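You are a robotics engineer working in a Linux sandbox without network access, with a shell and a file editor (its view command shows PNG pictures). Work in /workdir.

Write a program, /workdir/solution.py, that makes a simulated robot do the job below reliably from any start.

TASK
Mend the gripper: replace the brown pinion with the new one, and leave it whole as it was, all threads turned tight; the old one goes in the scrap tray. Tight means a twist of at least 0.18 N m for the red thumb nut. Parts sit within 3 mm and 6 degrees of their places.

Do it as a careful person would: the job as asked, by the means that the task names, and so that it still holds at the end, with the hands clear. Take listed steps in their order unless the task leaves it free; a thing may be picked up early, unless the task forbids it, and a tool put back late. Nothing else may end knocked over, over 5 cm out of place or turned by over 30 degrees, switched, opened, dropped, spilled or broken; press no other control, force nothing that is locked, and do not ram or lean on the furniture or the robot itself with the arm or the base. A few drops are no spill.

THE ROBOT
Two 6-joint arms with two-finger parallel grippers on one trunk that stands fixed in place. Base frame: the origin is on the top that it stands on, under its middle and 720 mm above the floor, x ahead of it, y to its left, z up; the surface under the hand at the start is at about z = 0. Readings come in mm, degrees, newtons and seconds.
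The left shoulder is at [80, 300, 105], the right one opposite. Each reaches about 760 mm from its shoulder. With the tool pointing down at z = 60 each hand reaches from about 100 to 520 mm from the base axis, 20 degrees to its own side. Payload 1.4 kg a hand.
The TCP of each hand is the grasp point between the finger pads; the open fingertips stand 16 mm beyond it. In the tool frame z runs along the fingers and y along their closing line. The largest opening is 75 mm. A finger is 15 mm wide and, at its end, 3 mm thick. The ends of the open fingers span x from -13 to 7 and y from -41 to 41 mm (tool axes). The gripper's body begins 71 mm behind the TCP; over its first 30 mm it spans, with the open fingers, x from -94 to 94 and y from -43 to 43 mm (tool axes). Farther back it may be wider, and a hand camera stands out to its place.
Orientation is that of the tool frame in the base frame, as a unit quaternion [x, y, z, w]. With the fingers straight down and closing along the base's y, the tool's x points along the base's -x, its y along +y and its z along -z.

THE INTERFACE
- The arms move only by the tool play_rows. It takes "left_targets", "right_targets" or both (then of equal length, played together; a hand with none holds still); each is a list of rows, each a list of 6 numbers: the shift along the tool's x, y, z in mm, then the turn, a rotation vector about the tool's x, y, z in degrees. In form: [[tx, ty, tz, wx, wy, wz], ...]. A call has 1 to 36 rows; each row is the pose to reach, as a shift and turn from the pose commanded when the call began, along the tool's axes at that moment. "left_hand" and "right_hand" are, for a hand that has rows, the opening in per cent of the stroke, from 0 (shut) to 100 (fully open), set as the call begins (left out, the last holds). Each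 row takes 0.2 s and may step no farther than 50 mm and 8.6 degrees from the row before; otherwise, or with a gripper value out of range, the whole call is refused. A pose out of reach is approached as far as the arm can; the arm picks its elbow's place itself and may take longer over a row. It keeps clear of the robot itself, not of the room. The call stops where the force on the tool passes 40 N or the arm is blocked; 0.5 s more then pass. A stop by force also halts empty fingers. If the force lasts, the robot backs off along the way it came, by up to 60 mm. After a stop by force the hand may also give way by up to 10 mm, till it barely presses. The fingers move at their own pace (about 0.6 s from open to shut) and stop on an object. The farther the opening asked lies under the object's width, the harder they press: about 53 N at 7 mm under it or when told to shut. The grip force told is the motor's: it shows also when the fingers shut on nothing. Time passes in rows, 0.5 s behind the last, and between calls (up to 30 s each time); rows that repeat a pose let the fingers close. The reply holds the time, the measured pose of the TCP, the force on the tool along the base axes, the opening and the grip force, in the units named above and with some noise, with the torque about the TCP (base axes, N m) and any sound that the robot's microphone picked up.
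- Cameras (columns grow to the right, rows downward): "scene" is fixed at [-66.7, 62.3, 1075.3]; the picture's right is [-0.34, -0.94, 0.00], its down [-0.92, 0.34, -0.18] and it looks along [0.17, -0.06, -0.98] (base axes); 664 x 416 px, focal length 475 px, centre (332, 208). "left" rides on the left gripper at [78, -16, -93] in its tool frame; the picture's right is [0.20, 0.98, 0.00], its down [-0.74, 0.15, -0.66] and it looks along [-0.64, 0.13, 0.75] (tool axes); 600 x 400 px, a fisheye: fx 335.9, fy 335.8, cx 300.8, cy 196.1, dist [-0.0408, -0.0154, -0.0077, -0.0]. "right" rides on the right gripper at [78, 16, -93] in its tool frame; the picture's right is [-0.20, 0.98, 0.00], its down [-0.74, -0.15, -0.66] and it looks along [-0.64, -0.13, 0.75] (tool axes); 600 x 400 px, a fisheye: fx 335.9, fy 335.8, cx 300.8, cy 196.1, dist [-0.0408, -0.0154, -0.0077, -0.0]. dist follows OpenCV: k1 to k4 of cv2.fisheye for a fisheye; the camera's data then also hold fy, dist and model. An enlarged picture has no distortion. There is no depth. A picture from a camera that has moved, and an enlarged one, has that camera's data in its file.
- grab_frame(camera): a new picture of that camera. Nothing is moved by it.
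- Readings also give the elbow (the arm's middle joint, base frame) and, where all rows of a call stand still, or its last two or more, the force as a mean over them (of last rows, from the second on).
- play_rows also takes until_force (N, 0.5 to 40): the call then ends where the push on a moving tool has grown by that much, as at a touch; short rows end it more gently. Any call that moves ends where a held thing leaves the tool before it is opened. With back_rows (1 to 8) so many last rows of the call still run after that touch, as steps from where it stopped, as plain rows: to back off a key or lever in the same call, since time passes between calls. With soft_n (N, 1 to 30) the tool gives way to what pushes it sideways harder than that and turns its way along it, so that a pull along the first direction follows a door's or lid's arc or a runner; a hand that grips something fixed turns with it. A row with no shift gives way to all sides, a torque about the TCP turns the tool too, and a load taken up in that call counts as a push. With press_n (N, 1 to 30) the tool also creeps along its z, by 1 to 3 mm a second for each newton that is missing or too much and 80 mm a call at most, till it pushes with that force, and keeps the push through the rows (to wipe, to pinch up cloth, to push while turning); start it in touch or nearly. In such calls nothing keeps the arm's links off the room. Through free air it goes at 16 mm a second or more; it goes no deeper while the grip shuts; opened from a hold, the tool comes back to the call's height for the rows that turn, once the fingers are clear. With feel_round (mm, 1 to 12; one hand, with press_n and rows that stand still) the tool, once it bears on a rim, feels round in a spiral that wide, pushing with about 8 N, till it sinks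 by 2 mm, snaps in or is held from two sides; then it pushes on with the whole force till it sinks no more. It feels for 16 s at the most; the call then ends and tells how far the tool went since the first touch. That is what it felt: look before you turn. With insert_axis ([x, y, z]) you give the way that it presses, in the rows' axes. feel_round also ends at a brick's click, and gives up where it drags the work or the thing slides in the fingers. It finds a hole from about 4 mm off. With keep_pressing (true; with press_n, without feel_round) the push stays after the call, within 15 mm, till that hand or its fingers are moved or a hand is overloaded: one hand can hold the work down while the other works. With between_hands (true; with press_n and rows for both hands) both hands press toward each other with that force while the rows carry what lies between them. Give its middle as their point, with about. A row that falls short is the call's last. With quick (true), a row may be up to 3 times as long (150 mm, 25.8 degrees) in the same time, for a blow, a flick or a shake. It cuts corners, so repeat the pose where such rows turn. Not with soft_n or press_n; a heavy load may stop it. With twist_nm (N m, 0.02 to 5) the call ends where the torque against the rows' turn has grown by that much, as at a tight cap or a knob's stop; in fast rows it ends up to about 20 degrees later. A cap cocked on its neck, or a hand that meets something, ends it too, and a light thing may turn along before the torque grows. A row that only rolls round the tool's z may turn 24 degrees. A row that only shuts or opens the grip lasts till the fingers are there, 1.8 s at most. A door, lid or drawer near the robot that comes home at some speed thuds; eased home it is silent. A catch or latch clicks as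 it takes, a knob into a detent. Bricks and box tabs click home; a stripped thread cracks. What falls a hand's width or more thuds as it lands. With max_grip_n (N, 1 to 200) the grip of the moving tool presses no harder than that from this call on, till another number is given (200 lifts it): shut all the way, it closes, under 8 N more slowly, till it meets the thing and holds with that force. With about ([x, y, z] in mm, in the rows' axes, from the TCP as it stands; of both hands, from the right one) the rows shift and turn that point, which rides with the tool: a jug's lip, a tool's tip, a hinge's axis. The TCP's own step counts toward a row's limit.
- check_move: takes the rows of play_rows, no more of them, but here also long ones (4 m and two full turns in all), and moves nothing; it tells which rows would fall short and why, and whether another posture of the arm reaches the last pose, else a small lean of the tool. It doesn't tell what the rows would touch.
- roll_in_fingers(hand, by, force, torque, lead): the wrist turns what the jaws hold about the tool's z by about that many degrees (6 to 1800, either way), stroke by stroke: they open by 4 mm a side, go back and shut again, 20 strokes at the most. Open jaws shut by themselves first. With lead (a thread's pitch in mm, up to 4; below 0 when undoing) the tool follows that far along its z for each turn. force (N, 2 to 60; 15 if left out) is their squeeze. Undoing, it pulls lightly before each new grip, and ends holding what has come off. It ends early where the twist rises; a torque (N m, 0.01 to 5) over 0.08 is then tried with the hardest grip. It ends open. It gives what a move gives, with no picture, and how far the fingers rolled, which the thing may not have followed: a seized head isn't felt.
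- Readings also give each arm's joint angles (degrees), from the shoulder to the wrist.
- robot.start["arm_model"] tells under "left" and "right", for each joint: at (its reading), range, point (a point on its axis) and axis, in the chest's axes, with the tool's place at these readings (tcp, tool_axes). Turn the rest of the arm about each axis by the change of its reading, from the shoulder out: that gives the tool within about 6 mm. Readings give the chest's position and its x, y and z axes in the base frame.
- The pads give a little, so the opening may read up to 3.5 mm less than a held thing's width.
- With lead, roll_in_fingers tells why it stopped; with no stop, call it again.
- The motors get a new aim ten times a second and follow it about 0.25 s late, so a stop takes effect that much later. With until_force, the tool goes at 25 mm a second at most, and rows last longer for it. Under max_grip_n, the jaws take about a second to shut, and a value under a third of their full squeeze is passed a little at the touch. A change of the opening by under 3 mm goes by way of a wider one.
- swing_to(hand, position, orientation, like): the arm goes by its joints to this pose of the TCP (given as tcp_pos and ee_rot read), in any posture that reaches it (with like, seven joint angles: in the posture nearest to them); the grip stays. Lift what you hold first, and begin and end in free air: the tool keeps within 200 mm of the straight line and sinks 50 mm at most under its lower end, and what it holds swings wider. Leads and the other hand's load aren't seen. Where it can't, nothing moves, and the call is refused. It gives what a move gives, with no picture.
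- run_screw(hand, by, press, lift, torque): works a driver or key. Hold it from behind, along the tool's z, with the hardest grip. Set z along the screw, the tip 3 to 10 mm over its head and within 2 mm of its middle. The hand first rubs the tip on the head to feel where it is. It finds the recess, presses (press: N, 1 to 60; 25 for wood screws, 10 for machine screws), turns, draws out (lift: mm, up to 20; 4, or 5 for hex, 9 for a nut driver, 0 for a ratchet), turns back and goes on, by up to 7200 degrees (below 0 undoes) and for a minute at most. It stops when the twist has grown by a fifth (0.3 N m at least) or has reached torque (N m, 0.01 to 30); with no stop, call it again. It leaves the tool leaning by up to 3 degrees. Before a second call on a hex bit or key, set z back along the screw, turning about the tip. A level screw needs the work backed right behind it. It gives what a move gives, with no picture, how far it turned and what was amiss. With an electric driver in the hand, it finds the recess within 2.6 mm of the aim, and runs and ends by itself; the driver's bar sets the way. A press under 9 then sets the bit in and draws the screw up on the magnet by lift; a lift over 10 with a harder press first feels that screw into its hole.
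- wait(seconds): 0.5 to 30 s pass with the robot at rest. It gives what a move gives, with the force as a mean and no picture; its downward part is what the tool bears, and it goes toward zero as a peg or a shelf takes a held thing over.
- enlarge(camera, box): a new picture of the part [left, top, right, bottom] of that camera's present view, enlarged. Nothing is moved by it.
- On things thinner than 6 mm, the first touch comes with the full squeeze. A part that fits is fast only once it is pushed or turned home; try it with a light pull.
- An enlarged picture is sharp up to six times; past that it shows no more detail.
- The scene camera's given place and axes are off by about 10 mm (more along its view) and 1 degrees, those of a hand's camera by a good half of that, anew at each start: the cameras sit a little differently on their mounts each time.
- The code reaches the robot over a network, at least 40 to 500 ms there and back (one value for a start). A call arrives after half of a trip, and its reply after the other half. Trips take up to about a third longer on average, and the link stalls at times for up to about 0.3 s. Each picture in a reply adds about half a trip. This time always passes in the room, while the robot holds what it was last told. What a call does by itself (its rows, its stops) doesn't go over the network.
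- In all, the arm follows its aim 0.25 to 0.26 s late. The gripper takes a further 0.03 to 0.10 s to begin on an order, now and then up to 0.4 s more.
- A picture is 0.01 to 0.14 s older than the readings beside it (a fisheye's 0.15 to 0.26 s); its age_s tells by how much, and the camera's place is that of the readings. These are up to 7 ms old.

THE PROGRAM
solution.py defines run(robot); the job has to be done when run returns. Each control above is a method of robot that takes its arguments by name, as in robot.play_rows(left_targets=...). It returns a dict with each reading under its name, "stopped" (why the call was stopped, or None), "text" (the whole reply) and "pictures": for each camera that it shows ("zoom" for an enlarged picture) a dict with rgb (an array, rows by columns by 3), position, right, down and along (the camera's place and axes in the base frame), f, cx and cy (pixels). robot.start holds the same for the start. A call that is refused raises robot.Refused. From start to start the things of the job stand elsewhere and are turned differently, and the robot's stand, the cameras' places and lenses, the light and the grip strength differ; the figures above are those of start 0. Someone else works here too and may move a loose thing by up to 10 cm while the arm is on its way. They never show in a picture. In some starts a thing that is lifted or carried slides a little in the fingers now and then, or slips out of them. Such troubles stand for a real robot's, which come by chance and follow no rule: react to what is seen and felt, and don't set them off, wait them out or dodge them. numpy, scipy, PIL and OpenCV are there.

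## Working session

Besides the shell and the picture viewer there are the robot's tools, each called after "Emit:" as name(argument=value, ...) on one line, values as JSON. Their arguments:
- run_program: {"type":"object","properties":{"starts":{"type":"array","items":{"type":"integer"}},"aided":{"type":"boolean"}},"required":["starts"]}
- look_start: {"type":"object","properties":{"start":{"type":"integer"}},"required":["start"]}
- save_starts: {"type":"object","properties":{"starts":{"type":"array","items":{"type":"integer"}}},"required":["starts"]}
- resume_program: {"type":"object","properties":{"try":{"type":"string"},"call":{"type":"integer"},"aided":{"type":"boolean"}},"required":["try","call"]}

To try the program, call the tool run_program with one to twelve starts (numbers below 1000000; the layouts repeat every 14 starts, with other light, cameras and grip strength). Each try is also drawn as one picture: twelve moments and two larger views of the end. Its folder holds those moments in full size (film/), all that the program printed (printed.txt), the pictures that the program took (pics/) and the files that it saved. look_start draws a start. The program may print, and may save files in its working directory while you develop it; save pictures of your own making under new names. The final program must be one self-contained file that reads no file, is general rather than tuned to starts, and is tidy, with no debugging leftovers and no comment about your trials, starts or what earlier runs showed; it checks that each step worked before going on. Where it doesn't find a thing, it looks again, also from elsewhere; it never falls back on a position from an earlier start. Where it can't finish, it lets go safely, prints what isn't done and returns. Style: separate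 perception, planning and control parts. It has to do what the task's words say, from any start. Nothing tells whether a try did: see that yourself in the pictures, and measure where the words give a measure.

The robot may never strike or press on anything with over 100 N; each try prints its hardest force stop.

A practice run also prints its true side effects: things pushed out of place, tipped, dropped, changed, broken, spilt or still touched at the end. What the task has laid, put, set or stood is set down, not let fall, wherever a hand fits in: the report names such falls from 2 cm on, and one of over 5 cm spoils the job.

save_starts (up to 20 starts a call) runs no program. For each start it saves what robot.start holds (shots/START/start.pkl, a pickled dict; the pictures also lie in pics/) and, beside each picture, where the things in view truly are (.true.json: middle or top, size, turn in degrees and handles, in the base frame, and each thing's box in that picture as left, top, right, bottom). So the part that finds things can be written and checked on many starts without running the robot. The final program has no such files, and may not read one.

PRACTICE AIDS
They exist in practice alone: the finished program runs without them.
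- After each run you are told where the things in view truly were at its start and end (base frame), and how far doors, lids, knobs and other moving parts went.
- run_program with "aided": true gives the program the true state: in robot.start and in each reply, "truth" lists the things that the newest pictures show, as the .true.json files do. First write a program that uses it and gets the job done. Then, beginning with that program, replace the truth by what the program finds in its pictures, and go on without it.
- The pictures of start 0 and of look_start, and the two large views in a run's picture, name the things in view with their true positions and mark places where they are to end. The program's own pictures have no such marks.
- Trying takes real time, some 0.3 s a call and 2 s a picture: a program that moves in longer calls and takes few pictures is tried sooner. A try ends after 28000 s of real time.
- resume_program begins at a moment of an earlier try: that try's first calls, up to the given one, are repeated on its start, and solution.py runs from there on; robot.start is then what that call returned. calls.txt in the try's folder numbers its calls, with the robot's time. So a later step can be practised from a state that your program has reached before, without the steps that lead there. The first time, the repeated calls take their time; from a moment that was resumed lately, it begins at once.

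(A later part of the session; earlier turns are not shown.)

```bash
cd /workdir && wc -l src/*.py && cat src/a_geometry.py src/b_parts.py
```

```text
   246 src/a_geometry.py
   184 src/b_parts.py
   211 src/c_view.py
   169 src/d_kinematics.py
   215 src/e_finding.py
   232 src/f_arm.py
   190 src/g_planning.py
   148 src/h_looking.py
   361 src/i_handling.py
   223 src/j_screwing.py
   213 src/k_job.py
  2392 total
"""Mend the rack-and-pinion gripper: swap its brown pinion for the new one.

Lengths are in mm and angles in degrees; poses are 4x4 matrices.
"""
import re

import cv2
import numpy as np
from scipy.spatial import ConvexHull
from scipy.spatial.transform import Rotation


# =============================================================================
# Geometry
# =============================================================================

def pose(position=(0, 0, 0), turn=(0, 0, 0)):
    """Pose from a position and a rotation vector."""
    matrix = np.eye(4)
    matrix[:3, :3] = Rotation.from_rotvec(np.array(turn, float), degrees=True).as_matrix()
    matrix[:3, 3] = position
    return matrix


def flat(x=0.0, y=0.0, z=0.0, yaw=0.0):
    """Level pose."""
    return pose((x, y, z), (0, 0, yaw))


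def inverse(matrix):
    result = np.eye(4)
    result[:3, :3] = matrix[:3, :3].T
    result[:3, 3] = -matrix[:3, :3].T @ matrix[:3, 3]
    return result


def apply(matrix, points):
    return np.asarray(points, float) @ matrix[:3, :3].T + matrix[:3, 3]


def six(matrix):
    """Position and rotation vector of a pose, as six numbers."""
    return np.r_[matrix[:3, 3], Rotation.from_matrix(matrix[:3, :3]).as_rotvec(degrees=True)]


def unsix(numbers):
    return pose(numbers[:3], numbers[3:])


def yaw_of(matrix):
    return float(np.degrees(np.arctan2(matrix[1, 0], matrix[0, 0])))


def levelled(matrix):
    """The same place and turn, standing on the bench."""
    return flat(matrix[0, 3], matrix[1, 3], 0, yaw_of(matrix))


def distance(first, second):
    return float(np.linalg.norm(first[:2, 3] - second[:2, 3]))


def tilt_of(matrix):
    return float(np.degrees(np.arccos(np.clip(matrix[2, 2], -1, 1))))


def angle_between(first, second):
    return float(np.linalg.norm(six(inverse(first) @ second)[3:]))


def wrap(angle, period=360.0):
    return (angle + period / 2) % period - period / 2


def unit(vectors):
    return vectors / np.maximum(np.linalg.norm(vectors, axis=-1, keepdims=True), 1e-9)


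def facing(position, direction):
    """A pose whose z points in a direction."""
    x = unit(np.cross(direction, np.eye(3)[np.argmin(np.abs(direction))]))
    matrix = pose(position)
    matrix[:3, :3] = np.c_[x, np.cross(unit(direction), x), unit(direction)]
    return matrix


DOWN = np.diag([-1.0, 1.0, -1.0, 1.0])


def hand_at(x, y, z, yaw, lean=0.0):
    """The tool pointing down. Its camera looks toward yaw, and lean swings the fingers that way."""
    return flat(x, y, z, yaw) @ pose(turn=(0, -lean, 0)) @ DOWN


def heading_of(tool):
    return yaw_of(tool @ DOWN)


def rectangle(x0, x1, y0, y1):
    return np.array([[x0, y0], [x1, y0], [x1, y1], [x0, y1]], float)


def circle(radius, x=0.0, y=0.0, count=24):
    angles = np.arange(count) * 2 * np.pi / count
    return np.c_[x + radius * np.cos(angles), y + radius * np.sin(angles)]


def rounded(half_x, half_y, radius):
    points = []
    for quarter, (sx, sy) in enumerate(((1, 1), (-1, 1), (-1, -1), (1, -1))):
        angles = np.radians(quarter * 90 + np.linspace(0, 90, 6))
        points.append(np.c_[sx * (half_x - radius) + radius * np.cos(angles),
                            sy * (half_y - radius) + radius * np.sin(angles)])
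    return np.vstack(points)


def at_height(outline, z):
    return np.c_[outline, np.full(len(outline), float(z))]


class Shape:
    """The edges of a part, to be found in pictures, and convex solids that hide what is behind."""

    def __init__(self):
        self.edges = np.zeros((0, 4, 3))    # both ends, then the normals of the two faces
        self.sharp = np.zeros(0, bool)      # an edge that isn't sharp shows only as a silhouette
        self.solids = []
        self.corners = np.zeros((0, 3))

    def add_edges(self, start, end, first, second, sharp=True):
        edges = np.stack(np.broadcast_arrays(start, end, first, second), axis=1)
        self.edges = np.concatenate([self.edges, edges])
        self.sharp = np.r_[self.sharp, np.broadcast_to(sharp, len(edges))]

    def add_solid(self, points):
        self.solids.append(np.unique(ConvexHull(points).equations.round(6), axis=0))
        self.corners = np.vstack([self.corners, points])

    def add_loft(self, lower, upper, rims="lu", sides=True, solid=True):
        """The body between two rings, which run anticlockwise as seen from beyond the upper one."""
        lower, upper = np.asarray(lower, float), np.asarray(upper, float)
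        next_lower, next_upper = np.roll(lower, -1, 0), np.roll(upper, -1, 0)
        walls = unit(np.cross(next_upper - lower, upper - next_lower))
        axis = unit(np.cross(upper - upper.mean(0), next_upper - upper.mean(0)).sum(0))
        axis = axis * np.sign(axis @ (upper.mean(0) - lower.mean(0)))
        if "l" in rims:
            self.add_edges(lower, next_lower, walls, -axis)
        if "u" in rims:
            self.add_edges(upper, next_upper, walls, axis)
        if sides:
            before = np.roll(walls, 1, 0)
            self.add_edges(lower, upper, walls, before, (walls * before).sum(1) < 0.6)
        if solid:
            self.add_solid(np.vstack([lower, upper]))

    def add_prism(self, outline, z0, z1, **options):
        self.add_loft(at_height(outline, z0), at_height(outline, z1), **options)

    def add_box(self, x0, x1, y0, y1, z0, z1, **options):
        self.add_prism(rectangle(min(x0, x1), max(x0, x1), min(y0, y1), max(y0, y1)), z0, z1, **options)

    def add_block(self, x0, x1, y0, y1, z0, z1):
        """A box that hides things and has no edges of its own."""
        self.add_box(x0, x1, y0, y1, z0, z1, rims="", sides=False)

    def add_rim(self, outline, z):
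        """The rim of a hole in a face that looks up."""
        ring = at_height(outline, z)
        up = np.array([0.0, 0.0, 1.0])
        self.add_edges(ring, np.roll(ring, -1, 0), up, up)

    def placed(self, matrix):
        turn = matrix[:3, :3]
        result = Shape()
        result.edges = self.edges @ turn.T
        result.edges[:, :2] += matrix[:3, 3]
        result.sharp = self.sharp
        back = inverse(matrix)
        result.solids = [planes @ back for planes in self.solids]
        result.corners = apply(matrix, self.corners)
        return result

    def blank(self):
        """The same shape with no edges to look for."""
        result = Shape()
        result.solids, result.corners = self.solids, self.corners
        return result

    def __add__(self, other):
        result = Shape()
        result.edges = np.concatenate([self.edges, other.edges])
        result.sharp = np.r_[self.sharp, other.sharp]
        result.solids = self.solids + other.solids
        result.corners = np.vstack([self.corners, other.corners])
        return result

    def outline(self, spacing=15.0):
        """Points all along the edges."""
        counts = np.ceil(np.linalg.norm(self.edges[:, 1] - self.edges[:, 0], axis=1) / spacing).astype(int)
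        shares = np.concatenate([np.arange(count) / count for count in counts])
        return self.points(np.repeat(np.arange(len(counts)), counts), shares)[0]

    def filling(self, spacing):
        """Points all through the solids."""
        marks = [np.arange(low + spacing / 2, high, spacing) for low, high in zip(self.corners.min(0), self.corners.max(0))]
        points = np.stack(np.meshgrid(*marks), -1).reshape(-1, 3)
        return points[self.contains(points)]

    def _planes(self):
        """The faces of all solids, and the number of each solid's first one."""
        return np.vstack(self.solids), np.cumsum([0] + [len(solid) for solid in self.solids[:-1]])

    def contains(self, points, grow=0.0):
        """Which points lie in the solids."""
        if not self.solids:
            return np.zeros(len(points), bool)
        planes, first = self._planes()
        return (np.maximum.reduceat(points @ planes[:, :3].T + planes[:, 3], first, axis=1) < grow).any(1)

    def samples(self, eye, spacing):
        """Edge numbers and places along them, for the edges that may show from the eye."""
        start, end, first, second = self.edges.transpose(1, 0, 2)
        sight = unit(eye - (start + end) / 2)
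        facing_a, facing_b = (first * sight).sum(1) > 0, (second * sight).sum(1) > 0
        shown = np.flatnonzero(np.where(self.sharp, facing_a | facing_b, facing_a != facing_b))
        lengths = np.linalg.norm(np.cross(end - start, sight), axis=1)[shown] / spacing
        marks = np.r_[0, np.cumsum(lengths)]
        spots = np.arange(0.5, marks[-1])
        index = np.searchsorted(marks, spots) - 1
        return shown[index], (spots - marks[index]) / lengths[index]

    def points(self, index, share):
        start, end = self.edges[index, 0], self.edges[index, 1]
        return start + (end - start) * share[:, None], unit(end - start)

    def hides(self, eye, points, grow=-0.15):
        """Which points lie behind or inside the solids, as seen from the eye."""
        if not self.solids or not len(points):
            return np.zeros(len(points), bool)
        planes, first = self._planes()
        slope = (points - eye) @ planes[:, :3].T
        slope[np.abs(slope) < 1e-9] = 1e-9
        crossing = (grow - planes[:, :3] @ eye - planes[:, 3]) / slope
        enter = np.maximum.reduceat(np.where(slope < 0, crossing, 0.0), first, axis=1)
        leave = np.minimum.reduceat(np.where(slope > 0, crossing, 1.0), first, axis=1)
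        return (enter < leave).any(1)
from a_geometry import *  # DEV


# =============================================================================
# The parts. The gripper's frame has its origin on the bench under the pinion, x toward a stud.
# =============================================================================

FLOOR = 28.0
SHAFT_TOP = 38.0
RIM = 44.95
STUD_X = 58.0
STUD_TOP = 61.0
PINION_HEIGHT = 9.7
JAW_HEIGHT = 47.85
COVER_FOOT = 45.0
COVER_TOP = 53.0
NUT_HEIGHT = 31.8
PAD = 11.0      # along the tool's z, the middle of the fingertips' hold
TRAY_FLOOR = 4.0


def finger_shape(opening):
    """The robot's two fingers, in the tool frame."""
    shape = Shape()
    sections = (((-5.95, 0.13, 14.4), (5.6, 0.13, 14.4), (5.6, 2.9, 14.4), (-5.95, 2.2, 14.4)),
                ((-22.5, 0.36, -5), (5.7, 1.49, -12.6), (5.7, 7.66, -12.6), (-22.5, 4, -5)),
                ((-50.8, 2.39, -36), (5.9, 2.96, -42), (5.9, 19.8, -42), (-50.8, 8, -36)))
    for side in (1, -1):
        rings = [((np.array(ring) + (0, opening / 2, 0)) * (1, side, 1))[::side] for ring in sections]
        shape.add_loft(rings[1], rings[0], rims="u")
        shape.add_loft(rings[2], rings[1], rims="")
    shape.sharp[:] = False
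    return shape


def hand_shape(opening):
    """The fingers with the carriage behind them."""
    shape = finger_shape(opening)
    shape.add_block(-60, 6, -62, 62, -100, -50)
    return shape


def hand_points(opening):
    """Points on the underside of the hand, its camera and the wrist, in the tool frame."""
    rail = [(x, y, -71) for x in (-94, -60, -25, 10) for y in (-85, -50, -17, 17, 50, 85)]
    camera = [(x, y, -75) for x in (60, 95) for y in (-30, 0, 30)]
    wrist = [at_height(circle(65, -44, count=8), z) for z in (-170, -240)]
    return np.vstack([finger_shape(opening).corners, rail, camera, *wrist])


def nut_shape():
    shape = Shape()
    angles = np.arange(48) * 2 * np.pi / 48
    radius = 12.18 + 0.76 * np.cos(8 * angles)
    shape.add_prism(np.c_[radius * np.cos(angles), radius * np.sin(angles)], 21.25, NUT_HEIGHT, solid=False)
    shape.add_prism(circle(11.9, count=12), 21.25, NUT_HEIGHT, rims="", sides=False)
    shape.add_rim(circle(3.32), NUT_HEIGHT)
    shape.add_prism(circle(7.41), 0, 21.25, rims="l")
    return shape


def cover_shape():
    shape = Shape()
    shape.add_prism(rounded(69.08, 29.03, 5.2), 0.4, 7.6, solid=False)
    shape.add_rim(rectangle(-41.27, 41.27, -10.41, 10.41), 7.6)
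    for side in (1, -1):
        shape.add_block(-66, 66, side * 10.41, side * 29.03, 0.4, 7.6)
        shape.add_block(side * 41.27, side * 69.08, -26, 26, 0.4, 7.6)
        shape.add_box(-37.86, 37.86, side * 17.89, side * 21.98, 7.6, 16.23, rims="u")
        shape.add_rim(circle(3.7, side * STUD_X, count=16), 7.6)
    return shape


def body_shape():
    shape = Shape()
    shape.add_box(-70.1, 70.1, -32.05, 32.05, 22.9, RIM, solid=False)
    shape.add_block(-70, 70, -31.5, 31.5, 23.4, FLOOR)
    shape.add_prism(rounded(48, 27.8, 4), 2, 22.9, rims="l")
    shape.add_rim(rectangle(-42, 42, -29.8, 29.8), RIM)
    shape.add_rim(rectangle(-40.4, 40.4, -28.4, 28.4), 42.9)
    for side in (1, -1):
        end_wall = ((40.4, FLOOR), (40.4, 42.9), (42, RIM), (70.1, RIM), (70.1, FLOOR))
        side_wall = ((28.4, FLOOR), (28.4, 42.9), (29.8, RIM), (32.05, RIM), (32.05, FLOOR))
        shape.add_solid(np.array([(side * x, y, z) for x, z in end_wall for y in (-32.05, 32.05)]))
        shape.add_solid(np.array([(x, side * y, z) for y, z in side_wall for x in (-45, 45)]))
        shape.add_box(side * 33.6, side * 40.3, -12.25, 12.25, FLOOR, 35.3, rims="u")
        shape.add_prism(circle(3.05, side * STUD_X, count=16), RIM, STUD_TOP - 1, rims="")
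        shape.add_prism(circle(2.0, side * STUD_X, count=16), STUD_TOP - 1, STUD_TOP, rims="u", sides=False)
    foot, shoulder, tip = (at_height(rectangle(-half, half, -half, half), z)
                           for half, z in ((4, FLOOR), (4, 35.5), (3.06, SHAFT_TOP)))
    shape.add_loft(foot, shoulder, rims="l")
    shape.add_loft(shoulder, tip)
    return shape


def pinion_shape():
    shape = Shape()
    tooth = np.array([(11.8, -1.89), (15, -1.67), (17.38, -0.64), (17.38, 0.64), (15, 1.67), (11.8, 1.89)])
    teeth = [apply(flat(yaw=30 * i), at_height(tooth, 0))[:, :2] for i in range(12)]
    for outline in teeth + [circle(11.8, count=12)]:
        shape.add_prism(outline, 0, PINION_HEIGHT, rims="", sides=False)
    shape.add_prism(np.vstack(teeth), 0, PINION_HEIGHT, solid=False)
    shape.add_rim(rectangle(-4.32, 4.32, -4.32, 4.32), PINION_HEIGHT)
    return shape


def jaw_shape():
    """A jaw, with the pinion's axis as its origin when it stands fully open."""
    shape = Shape()
    shape.add_box(-39.75, 15.3, 13.22, 28.1, 10.3, 16.25)
    shape.add_box(-39.75, 15.3, 18, 28.1, 0, 10.3, rims="l")
    shape.add_block(-39.75, -30.1, 8, 14, 10.5, 16.25)
    foot, knee, top = (at_height(rectangle(x, -30.13, -6.03, 9.08), z)
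                       for x, z in ((-39.75, 10.5), (-39.75, 24.4), (-34.8, JAW_HEIGHT)))
    shape.add_loft(foot, knee, rims="l")
    shape.add_loft(knee, top, rims="u")
    pad = np.array([(-30.13, y, z) for y, z in rectangle(-5.05, 8.14, 27.8, 47.55)])
    shape.add_edges(pad, np.roll(pad, -1, 0), (1.0, 0, 0), (1.0, 0, 0))
    return shape


def tray_shape():
    shape = Shape()
    shape.add_prism(rounded(65, 45, 11), 0, 28, solid=False)
    for side in (1, -1):
        shape.add_block(-55, 55, side * 42, side * 45, 0, 28)
        shape.add_block(side * 62, side * 65, -35, 35, 0, 28)
    return shape


def leaflet_shape():
    """The stand that shows how the gripper is built: x points back from the middle of its front edge."""
    shape = Shape()
    shape.add_solid(np.array([(x, y, z) for x, z in ((0, 0), (135, 265), (193, 0)) for y in (-210, 210)]))
    return shape


def pinches(middle, direction, width):
    """Tool poses all round a line along which the fingertips can close on a thing, each with that width."""
    line = facing(middle, np.array(direction, float)) @ pose(turn=(90, 0, 0))
    return [(line @ pose(turn=(0, roll, 0)) @ flat(0, 0, -PAD, flip), width)
            for roll in np.arange(0, 360, 7.5) for flip in (0, 180)]


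def pinches_round(height, angles, width):
    """The same across something round."""
    return [pinch for angle in angles for pinch in pinches((0, 0, height), flat(yaw=angle)[:3, 0], width)]


class Kind:
    """A sort of thing. A patch of one of its colours lies at that height and spans about that size."""

    def __init__(self, shape, period, colours, face, size, width=0.0, spare=0.0, grips=(), catches=(), other_grips=()):
        self.shape, self.period = shape, period
        self.colours, self.face, self.size = colours.split(), face, size
        self.width = width          # between the fingers
        self.spare = spare          # opening beyond the width, on the fingers' way round it
        self.grips = grips          # tool poses in the thing's frame that serve in the gripper too
        self.catches = catches      # heights over its seat at which it meets something on the way in
        self.other_grips = other_grips      # with their widths, for however it lies
        self.middle = (shape.corners.max(0) + shape.corners.min(0)) / 2
        self.radius = np.linalg.norm(shape.corners - self.middle, axis=1).max()
        self.filling = shape.filling(self.radius / 18)


LEAFLET = leaflet_shape()
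BODY = Kind(body_shape(), 180, "grey dark", 40, (144, 72))
TRAY = Kind(tray_shape(), 180, "red", 22, (132, 92))
NUT = Kind(nut_shape(), 45, "red", 28, (27, 25), 24, 18,
           [hand_at(0, 0, 36, yaw) for yaw in range(0, 360, 15)], (2.0,),
           pinches_round(26.5, range(0, 45, 15), 24))
COVER = Kind(cover_shape(), 360, "grey white", 8, (140, 62), 45, 9,
             [hand_at(0, 0, 24.5, yaw) for yaw in (0, 180)], (30.5, 15.9),
             pinches((0, 0, 13), (0, 1, 0), 45) + pinches((0, 0, 4), (0, 1, 0), 58)
             + pinches((0, 20, 8.3), (0, 0, 1), 16) + pinches((0, -20, 8.3), (0, 0, 1), 16))
JAW = Kind(jaw_shape(), 360, "yellow", 20, (60, 40), 14.5, 13.5,
           [hand_at(-34, 1.5, 48.4, yaw) for yaw in (180, 0)], (16.7, 9.6),
           pinches((-34, 1.5, 37.4), (0, 1, 0), 14.5) + pinches((-35, 1.5, 24), (0, 1, 0), 14.5)
           + pinches((-12, 20.6, 11), (0, 1, 0), 14.5) + pinches((-12, 22, 8.1), (0, 0, 1), 16)
           + pinches((-12.2, 21, 10), (1, 0, 0), 55) + pinches((-35, 1.5, 21), (1, 0, 0), 9))
NEW_PINION, OLD_PINION = (Kind(pinion_shape(), 90, colour, 8, (36, 34), 34, 9,
                               [hand_at(0, 0, 16.8, yaw) for yaw in (75, 105, 255, 285)], (9.8,),
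                               pinches_round(PINION_HEIGHT / 2, (15, 45, 75), 34))
                          for colour in ("white", "brown"))
```

```bash
cd /workdir && cat src/c_view.py src/d_kinematics.py
```

```text
from b_parts import *  # DEV


# =============================================================================
# Perception: pictures and the fitting of shapes to them
# =============================================================================

# Bounds of log(red / green), of log(blue / green) and of the brightness.
COLOURS = {"bench": ((-0.7, -0.14), (0.07, 0.45), (42, 999)), "red": ((0.65, 9), (-9, 9), (25, 999)),
           "yellow": ((0.05, 0.5), (-9, -0.95), (40, 999)), "brown": ((0.2, 0.55), (-0.95, -0.4), (25, 999)),
           "white": ((-0.14, 0.2), (-0.3, 0.08), (105, 999)), "grey": ((-0.16, 0.2), (-0.3, 0.25), (0, 999)),
           "dark": ((-0.16, 0.2), (-0.3, 0.25), (0, 85))}


class View:
    """One picture with its lens. Points are in the camera's own frame."""

    def __init__(self, picture):
        self.rgb = np.ascontiguousarray(picture["rgb"], np.uint8)
        self.size = np.array(self.rgb.shape[1::-1])
        self.focal = np.array([picture["f"], picture.get("fy", picture["f"])], float)
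        self.centre = np.array([picture["cx"], picture["cy"]], float) - 0.5
        self.dist = np.array(picture["dist"], float) if picture.get("model") == "fisheye" else None
        self.given = np.eye(4)
        axes = np.array([picture["right"], picture["down"], picture["along"]], float).T
        self.given[:3, :3] = Rotation.from_matrix(axes).as_matrix()
        self.given[:3, 3] = picture["position"]
        self.forget()

    def forget(self):
        """Drop the working copies of the picture."""
        self._slopes, self._edge_maps, self._masks = {}, {}, {}

    def _bend(self, angle):
        return angle * (1 + sum(k * angle ** (2 * i + 2) for i, k in enumerate(self.dist)))

    def project(self, points):
        points = np.asarray(points, float)
        if self.dist is None:
            plane = points[..., :2] / np.maximum(points[..., 2:], 1e-3)
        else:
            radius = np.maximum(np.linalg.norm(points[..., :2], axis=-1, keepdims=True), 1e-9)
            plane = points[..., :2] / radius * self._bend(np.minimum(np.arctan2(radius, points[..., 2:]), 1.3))
        return plane * self.focal + self.centre

    def rays(self, pixels):
        plane = (np.asarray(pixels, float) - self.centre) / self.focal
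        if self.dist is None:
            return unit(np.concatenate([plane, np.ones_like(plane[..., :1])], -1))
        radius = np.maximum(np.linalg.norm(plane, axis=-1, keepdims=True), 1e-9)
        table = np.linspace(0, 1.3, 400)
        angle = np.interp(radius, self._bend(table), table)
        return np.concatenate([plane / radius * np.sin(angle), np.cos(angle)], -1)

    def contains(self, pixels, margin=0):
        return ((pixels >= margin) & (pixels <= self.size - 1 - margin)).all(-1)

    def mask(self, colour):
        """Which pixels have a colour."""
        if colour not in self._masks:
            red, green, blue = cv2.split(cv2.GaussianBlur(self.rgb.astype(np.float32), (0, 0), 0.8) + 4)
            measures = np.log(red / green), np.log(blue / green), (red + green + blue) / 3
            mask = np.all([(least < measure) & (measure < most)
                           for measure, (least, most) in zip(measures, COLOURS[colour])], 0)
            if colour == "bench" and mask.any():
                mask &= measures[2] > 0.45 * np.median(measures[2][mask])
            self._masks[colour] = mask
        return self._masks[colour]

    def shows(self, colour, points):
        """At which of these points the picture has a colour."""
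        pixels = self.project(points)
        columns, rows = np.clip(np.round(pixels).astype(int), 0, self.size - 1).T
        return self.mask(colour)[rows, columns] & self.contains(pixels) & (points[:, 2] > 0)

    def slopes(self, blur):
        """Colour gradients along x and y, raised where the picture is dark."""
        if blur not in self._slopes:
            image = cv2.GaussianBlur(self.rgb.astype(np.float32), (0, 0), blur)
            gain = blur / np.sqrt(cv2.blur(image.mean(2), (25, 25)) + 8)[..., None]
            self._slopes[blur] = [cv2.Sobel(image, cv2.CV_32F, 1 - i, i) * gain for i in (0, 1)]
        return self._slopes[blur]

    def edge_maps(self, slack):
        """For eight directions, how clear an edge across that direction lies within slack pixels."""
        if slack not in self._edge_maps:
            along_x, along_y = self.slopes(1.2)
            power = np.stack([((along_x * np.cos(angle) + along_y * np.sin(angle)) ** 2).sum(2)
                              for angle in np.arange(8, dtype=np.float32) * np.float32(np.pi / 8)], 2)
            most = power.max(2, keepdims=True)
            maps = most / (most + 3.0 ** 2) * (power / (most + 1e-6)) ** 3
            disc = cv2.getStructuringElement(cv2.MORPH_ELLIPSE, (2 * slack + 1, 2 * slack + 1))
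            maps = cv2.GaussianBlur(cv2.dilate(maps, disc), (0, 0), 0.6 * slack + 0.3)
            self._edge_maps[slack] = maps - 0.6 * maps.mean(2, keepdims=True)
        return self._edge_maps[slack]

    def edge_strength(self, pixels, normals, blur):
        """Contrast across the normals, averaged over a short stretch of edge; pixels is N x M x 2."""
        along = normals[:, None, ::-1] * (1, -1)
        total = 0
        for shift in (-2.0, 0.0, 2.0):
            spots = (pixels + along * shift).astype(np.float32)
            for slope, part in zip(self.slopes(blur), normals.T):
                total = total + cv2.remap(slope, spots, None, cv2.INTER_LINEAR) * part[:, None, None]
        return np.linalg.norm(total, axis=2) / 3


def visible_edges(view, shape, placed, screen=None, spacing=7.0):
    """Samples of the edges that the view shows of a shape; screen is what stands before it."""
    eye = inverse(placed)[:3, 3]
    scale = view.focal[0] / np.linalg.norm(shape.corners.mean(0) - eye)
    index, share = shape.samples(eye, spacing / scale)
    points, tangents = shape.points(index, share)
    seen = apply(placed, points)
    keep = view.contains(view.project(seen), 3) & (seen[:, 2] > 5) & ~shape.hides(eye, points)
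    if screen is not None:
        keep &= ~screen.hides(np.zeros(3), seen, grow=0.6)
    return index[keep], share[keep], points[keep], tangents[keep]


def edge_normals(view, placed, points, tangents):
    pixels = view.project(apply(placed, points))
    along = unit(view.project(apply(placed, points + 0.1 * tangents)) - pixels)
    return pixels, along[:, ::-1] * (1, -1)


def edge_candidates(view, pixels, normals, reach, blur):
    """Offsets and strengths of the best three picture edges along each normal."""
    steps = np.arange(-np.ceil(reach) - 1, np.ceil(reach) + 2)
    strength = view.edge_strength(pixels[:, None] + normals[:, None] * steps[:, None], normals, blur)
    left, middle, right = strength[:, :-2], strength[:, 1:-1], strength[:, 2:]
    peak = np.where((middle >= left) & (middle > right), middle, 0.0)
    offset = steps[1:-1] + 0.5 * (left - right) / np.minimum(left - 2 * middle + right, -1e-6) * (peak > 0)
    best = np.argsort(-peak, axis=1)[:, :3]
    return np.take_along_axis(offset, best, 1), np.take_along_axis(peak, best, 1)


def edge_pull(view, pixels, normals, reach, blur):
    """How far along its normal each sample's edge lies, and how much that counts."""
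    offset, strength = edge_candidates(view, pixels, normals, reach, blur)
    trust = strength ** 2 / (strength ** 2 + 2.5 ** 2) * np.sqrt(strength / (strength[:, :1] + 1e-6))
    trust = trust * np.clip(1 - (offset / (reach + 0.5)) ** 2, 0, 1) ** 2
    best = np.argmax(trust, axis=1)[:, None]
    return np.take_along_axis(offset, best, 1)[:, 0], np.take_along_axis(trust, best, 1)[:, 0]


class Fit:
    """A shape's pose in the camera's frame, how well its edges were met and how sure the pose is."""

    def __init__(self, placed, score, count, information):
        self.placed, self.score, self.count, self.information = placed, score, count, information


def fit_shape(view, shape, placed, screen=None, spread=(20, 20, 20, 20, 20, 20), prior=None,
              reaches=(10, 7, 5, 3.5, 2.5, 2, 2)):
    """Pull a shape onto the picture's edges. It may stray by about spread (own axes) from prior."""
    prior = placed if prior is None else prior
    stiffness = np.diag(1 / np.asarray(spread, float) ** 2)
    nudges = [unsix(row * 0.01) for row in np.eye(6)]
    score, count, information = 0.0, 0, np.zeros((6, 6))
    for reach in reaches:
        _, _, points, tangents = visible_edges(view, shape, placed, screen)
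        count = len(points)
        if count < 8:
            return Fit(placed, 0.0, count, np.zeros((6, 6)))
        for _ in range(2):
            pixels, normals = edge_normals(view, placed, points, tangents)
            offset, trust = edge_pull(view, pixels, normals, reach, 2.0 if reach > 6 else 1.2)
            jacobian = np.stack([((view.project(apply(placed @ nudge, points)) - pixels) * normals).sum(1)
                                 for nudge in nudges], axis=1) / 0.01
            stray, step = six(inverse(prior) @ placed), np.zeros(6)
            for _ in range(4):
                weight = trust / (1 + ((offset - jacobian @ step) / (0.3 * reach)) ** 2) / (0.75 * reach) ** 2
                information = jacobian.T @ (jacobian * weight[:, None])
                step = np.linalg.solve(information + stiffness, jacobian.T @ (weight * offset) - stiffness @ stray)
            placed = placed @ unsix(step)
        score = float(trust.mean())
    return Fit(placed, score, count, information)


def search_shape(view, shape, placed, screen, span, yaws, most=4):
    """The likeliest poses of a shape within span of placed, in its own xy plane, at the given turns."""
    pixel = np.linalg.norm(apply(placed, shape.corners.mean(0))) / view.focal[0]
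    step = max(span / 11, 3 * pixel)
    marks = np.arange(-np.ceil(span / step), np.ceil(span / step) + 1) * step
    shifts = np.stack(np.meshgrid(marks, marks, [0.0]), -1).reshape(-1, 3)
    maps = view.edge_maps(int(np.clip(round(0.5 * step / pixel), 2, 9)))
    found = []
    for yaw in yaws:
        turned = placed @ flat(yaw=yaw)
        _, _, points, tangents = visible_edges(view, shape, turned, screen)
        if len(points) < 8:
            continue
        every = len(points) // 200 + 1
        points, tangents = points[::every], tangents[::every]
        normals = edge_normals(view, turned, points, tangents)[1]
        direction = np.round(np.arctan2(normals[:, 1], normals[:, 0]) * 8 / np.pi).astype(int) % 8
        pixels = view.project(apply(turned, points) + (shifts @ placed[:3, :3].T)[:, None])
        columns, rows = np.clip(np.round(pixels).astype(int), 0, view.size - 1).transpose(2, 0, 1)
        scores = (maps[rows, columns, direction] * view.contains(pixels)).mean(1)
        grid = scores.reshape(len(marks), -1).astype(np.float32)
        peaks = np.flatnonzero(grid == cv2.dilate(grid, np.ones((3, 3), np.uint8)))
        found += [(scores[i], *shifts[i, :2], yaw) for i in peaks[np.argsort(-scores[peaks])[:most]]]
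    return [placed @ flat(x, y, 0, yaw) for _, x, y, yaw in sorted(found, reverse=True)[:most]]


def locate_shape(view, shape, placed, screen=None, span=6.0, yaws=(0,), spread=(8, 8, 3, 2, 2, 8)):
    """Search for a shape round a pose, and fit it."""
    fits = [fit_shape(view, shape, guess, screen, spread)
            for guess in [placed] + search_shape(view, shape, placed, screen, span, yaws)]
    return max(fits, key=lambda fit: fit.score * min(fit.count / 30, 1))
from c_view import *  # DEV
from harness import note  # DEV


# =============================================================================
# Perception: where the hand truly is
# =============================================================================

CAMERA_MOUNT = {"left": unsix([77.44, -16.01, -93.68, -34.356, -27.953, 74.608]),
                "right": unsix([77.5, 16.08, -93.1, -29.414, -36.272, 96.869])}
FISHEYE_SIZE = np.array([600, 400])


class Chain:
    """The kinematics of one arm, in terms of its six joint readings."""

    def __init__(self, start, side):
        model = start["arm_model"][side]
        chest = np.eye(4)
        chest[:3, :3], chest[:3, 3] = np.array(start["chest axes"]).T, start["chest position"]
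        self.used = [i for i, axis in enumerate(model["axis"]) if any(axis)]
        self.rest = np.array(model["at"])[self.used]
        self.limits = np.array(model["range"])[self.used]
        self.points = apply(chest, np.array(model["point"])[self.used])
        self.axes = unit(np.array(model["axis"])[self.used] @ chest[:3, :3].T)
        self.tool = chest @ pose(model["tcp"], Rotation.from_matrix(np.array(model["tool_axes"]).T).as_rotvec(True))
        self.foot = self.points[0, :2]

    def links(self, joints):
        """The tool's pose, and a point on each joint's axis with its direction."""
        turns = Rotation.from_rotvec(self.axes * (joints - self.rest)[:, None], degrees=True).as_matrix()
        turn, shift = np.eye(3), np.zeros(3)
        points, axes = np.zeros((6, 3)), np.zeros((6, 3))
        for i in range(6):
            points[i], axes[i] = turn @ self.points[i] + shift, turn @ self.axes[i]
            turn = turn @ turns[i]
            shift = points[i] - turn @ self.points[i]
        carrier = np.eye(4)
        carrier[:3, :3], carrier[:3, 3] = turn, shift
        return carrier @ self.tool, points, axes

    def forward(self, joints):
        return self.links(joints)[0]

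    def jacobian(self, joints, point=(0, 0, 0)):
        """Shift of a point of the tool, and the tool's turn, per degree of each joint (base axes)."""
        tool, points, axes = self.links(joints)
        return np.vstack([np.radians(np.cross(axes, apply(tool, point) - points)).T, axes.T])

    def bearing(self, position):
        x, y = np.asarray(position)[:2] - self.foot
        return float(np.degrees(np.arctan2(y, x)))

    def radius(self, position):
        return float(np.linalg.norm(np.asarray(position)[:2] - self.foot))

    def outward(self, position):
        return np.r_[unit(np.asarray(position)[:2] - self.foot), 0]

    def solve(self, target, joints=None, forward=None):
        """Joint readings that put the tool at the target, or None; limits are not checked."""
        forward = forward or self.forward
        if joints is None:
            bearing = self.bearing(apply(target, (-44, 0, -150)))
            roll = wrap(heading_of(target) - bearing)
            joints = np.array([bearing * np.sign(self.axes[0, 2]), 10, 105, 65, 90, roll * np.sign(self.axes[5, 2])])
        for _ in range(25):
            error = difference(target, forward(joints))
            if np.abs(error).max() < 0.005:
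                return joints
            jacobian = self.jacobian(joints)
            step = np.linalg.solve(jacobian.T @ jacobian + 1e-4 * np.eye(6), jacobian.T @ error)
            joints = joints + step * min(1.0, 20 / np.abs(step).max())
        return None

    def within_limits(self, joints, margin=2.0):
        return joints is not None and bool(((joints > self.limits[:, 0] + margin)
                                            & (joints < self.limits[:, 1] - margin)).all())


def difference(target, present, point=(0, 0, 0)):
    """Shift of a point, and turn, that lead from one pose to the other (base axes)."""
    turn = Rotation.from_matrix(target[:3, :3] @ present[:3, :3].T).as_rotvec(degrees=True)
    return np.r_[apply(target, point) - apply(present, point), turn]


class Calibration:
    """A Kalman filter for the arm's errors, the camera's mount and the thing that it looks at.

    Its frame is the base frame, made level with the bench and with z = 0 on it.
    """

    STAND, OFFSET, SAG, PLAY, MOUNT, THING = (slice(0, 3), slice(3, 9), slice(9, 11), 11, slice(12, 18), slice(18, 21))
    UNEXPLAINED = np.array([0.15, 0.15, 0.15, 0.07, 0.07, 0.07])
    ABSURD = 300.0      # squared standard deviations

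    def __init__(self, chain, side):
        self.chain, self.side = chain, side
        self.state = np.zeros(21)
        self.state[self.PLAY] = 0.16
        self.covariance = np.diag(np.r_[3, 0.8, 0.8, 0.01, 1, 1.5, 2.5, 3, 2, 0.3, 0.3, 0.04,
                                        7, 7, 7, 0.7, 0.7, 0.7, 1, 1, 1] ** 2)
        self.drift = np.diag(np.r_[0.1, 0.02, 0.02, 0, [0.03] * 5, [0] * 12] ** 2)

    def tool(self, joints, play=0.0, state=None):
        """The tool's true pose; play (-1 to 1) is the way that the first joint last turned."""
        state = self.state if state is None else state
        upper_arm = np.sin(np.radians(joints[1]))
        forearm = np.cos(np.radians(joints[1] + joints[2] - 100)) - 1
        angles = joints + state[self.OFFSET]
        angles[1:3] += state[self.SAG] * (upper_arm + 0.6 * forearm, forearm)
        angles[0] -= state[self.PLAY] * play
        height, roll, pitch = state[self.STAND]
        foot = np.r_[self.chain.foot, 0]
        return pose(foot + (0, 0, height), (roll, pitch, 0)) @ pose(-foot) @ self.chain.forward(angles)

    def mount(self, state=None):
        return unsix((self.state if state is None else state)[self.MOUNT]) @ CAMERA_MOUNT[self.side]

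    def _learn(self, mismatch, information):
        """Move the state so that mismatch(state) vanishes, as far as the information warrants; False if it is absurd."""
        state = self.state
        for _ in range(2):
            value = mismatch(state)
            jacobian = np.stack([mismatch(state + row * 0.01) - value for row in np.eye(len(state))], 1) / 0.01
            weight = np.linalg.solve(np.eye(6) + information @ jacobian @ self.covariance @ jacobian.T, information)
            gain, surprise = self.covariance @ jacobian.T @ weight, value + jacobian @ (self.state - state)
            state = self.state - gain @ surprise
        note('   surprise %.0f' % (surprise @ weight @ surprise))  # DEV
        if surprise @ weight @ surprise > self.ABSURD:
            return False
        self.state = state
        self.covariance = (np.eye(len(state)) - gain @ jacobian) @ self.covariance
        return True

    def _softened(self, information, share=1.0):
        return np.linalg.solve(np.eye(6) + information * (share * self.UNEXPLAINED) ** 2, information)

    def learn_fingers(self, fit):
        self._learn(lambda state: six(inverse(fit.placed) @ inverse(self.mount(state))),
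                    self._softened(fit.information, 0.7))

    def learn_thing(self, joints, play, fit, share=1.0, again=False):
        """Take in the sight of a thing that stands level on the bench, and return its pose; None if it doesn't.

        With again, the thing is the one seen last and has not been touched since.
        """
        if not again:
            seen = self.tool(joints, play) @ self.mount() @ fit.placed
            self.state[self.THING] = seen[0, 3], seen[1, 3], yaw_of(seen)
            self.covariance[self.THING, :] = self.covariance[:, self.THING] = 0
            self.covariance[self.THING, self.THING] = np.eye(3) * 30 ** 2
            self.covariance += self.drift

        def mismatch(state):
            x, y, yaw = state[self.THING]
            camera = self.tool(joints, play, state) @ self.mount(state)
            return six(inverse(fit.placed) @ inverse(camera) @ flat(x, y, 0, yaw))

        if not self._learn(mismatch, self._softened(fit.information, share)):
            return self.learn_thing(joints, play, fit, share) if again else None
        x, y, yaw = self.state[self.THING]
        return flat(x, y, 0, yaw)

    def height_doubt(self, joints):
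        """The standard deviation of the tool's height over the bench."""
        slope = np.array([self.tool(joints, 0, self.state + row * 0.01)[2, 3] for row in np.eye(len(self.state))])
        slope = (slope - self.tool(joints)[2, 3]) / 0.01
        return float(np.sqrt(slope @ self.covariance @ slope))
```

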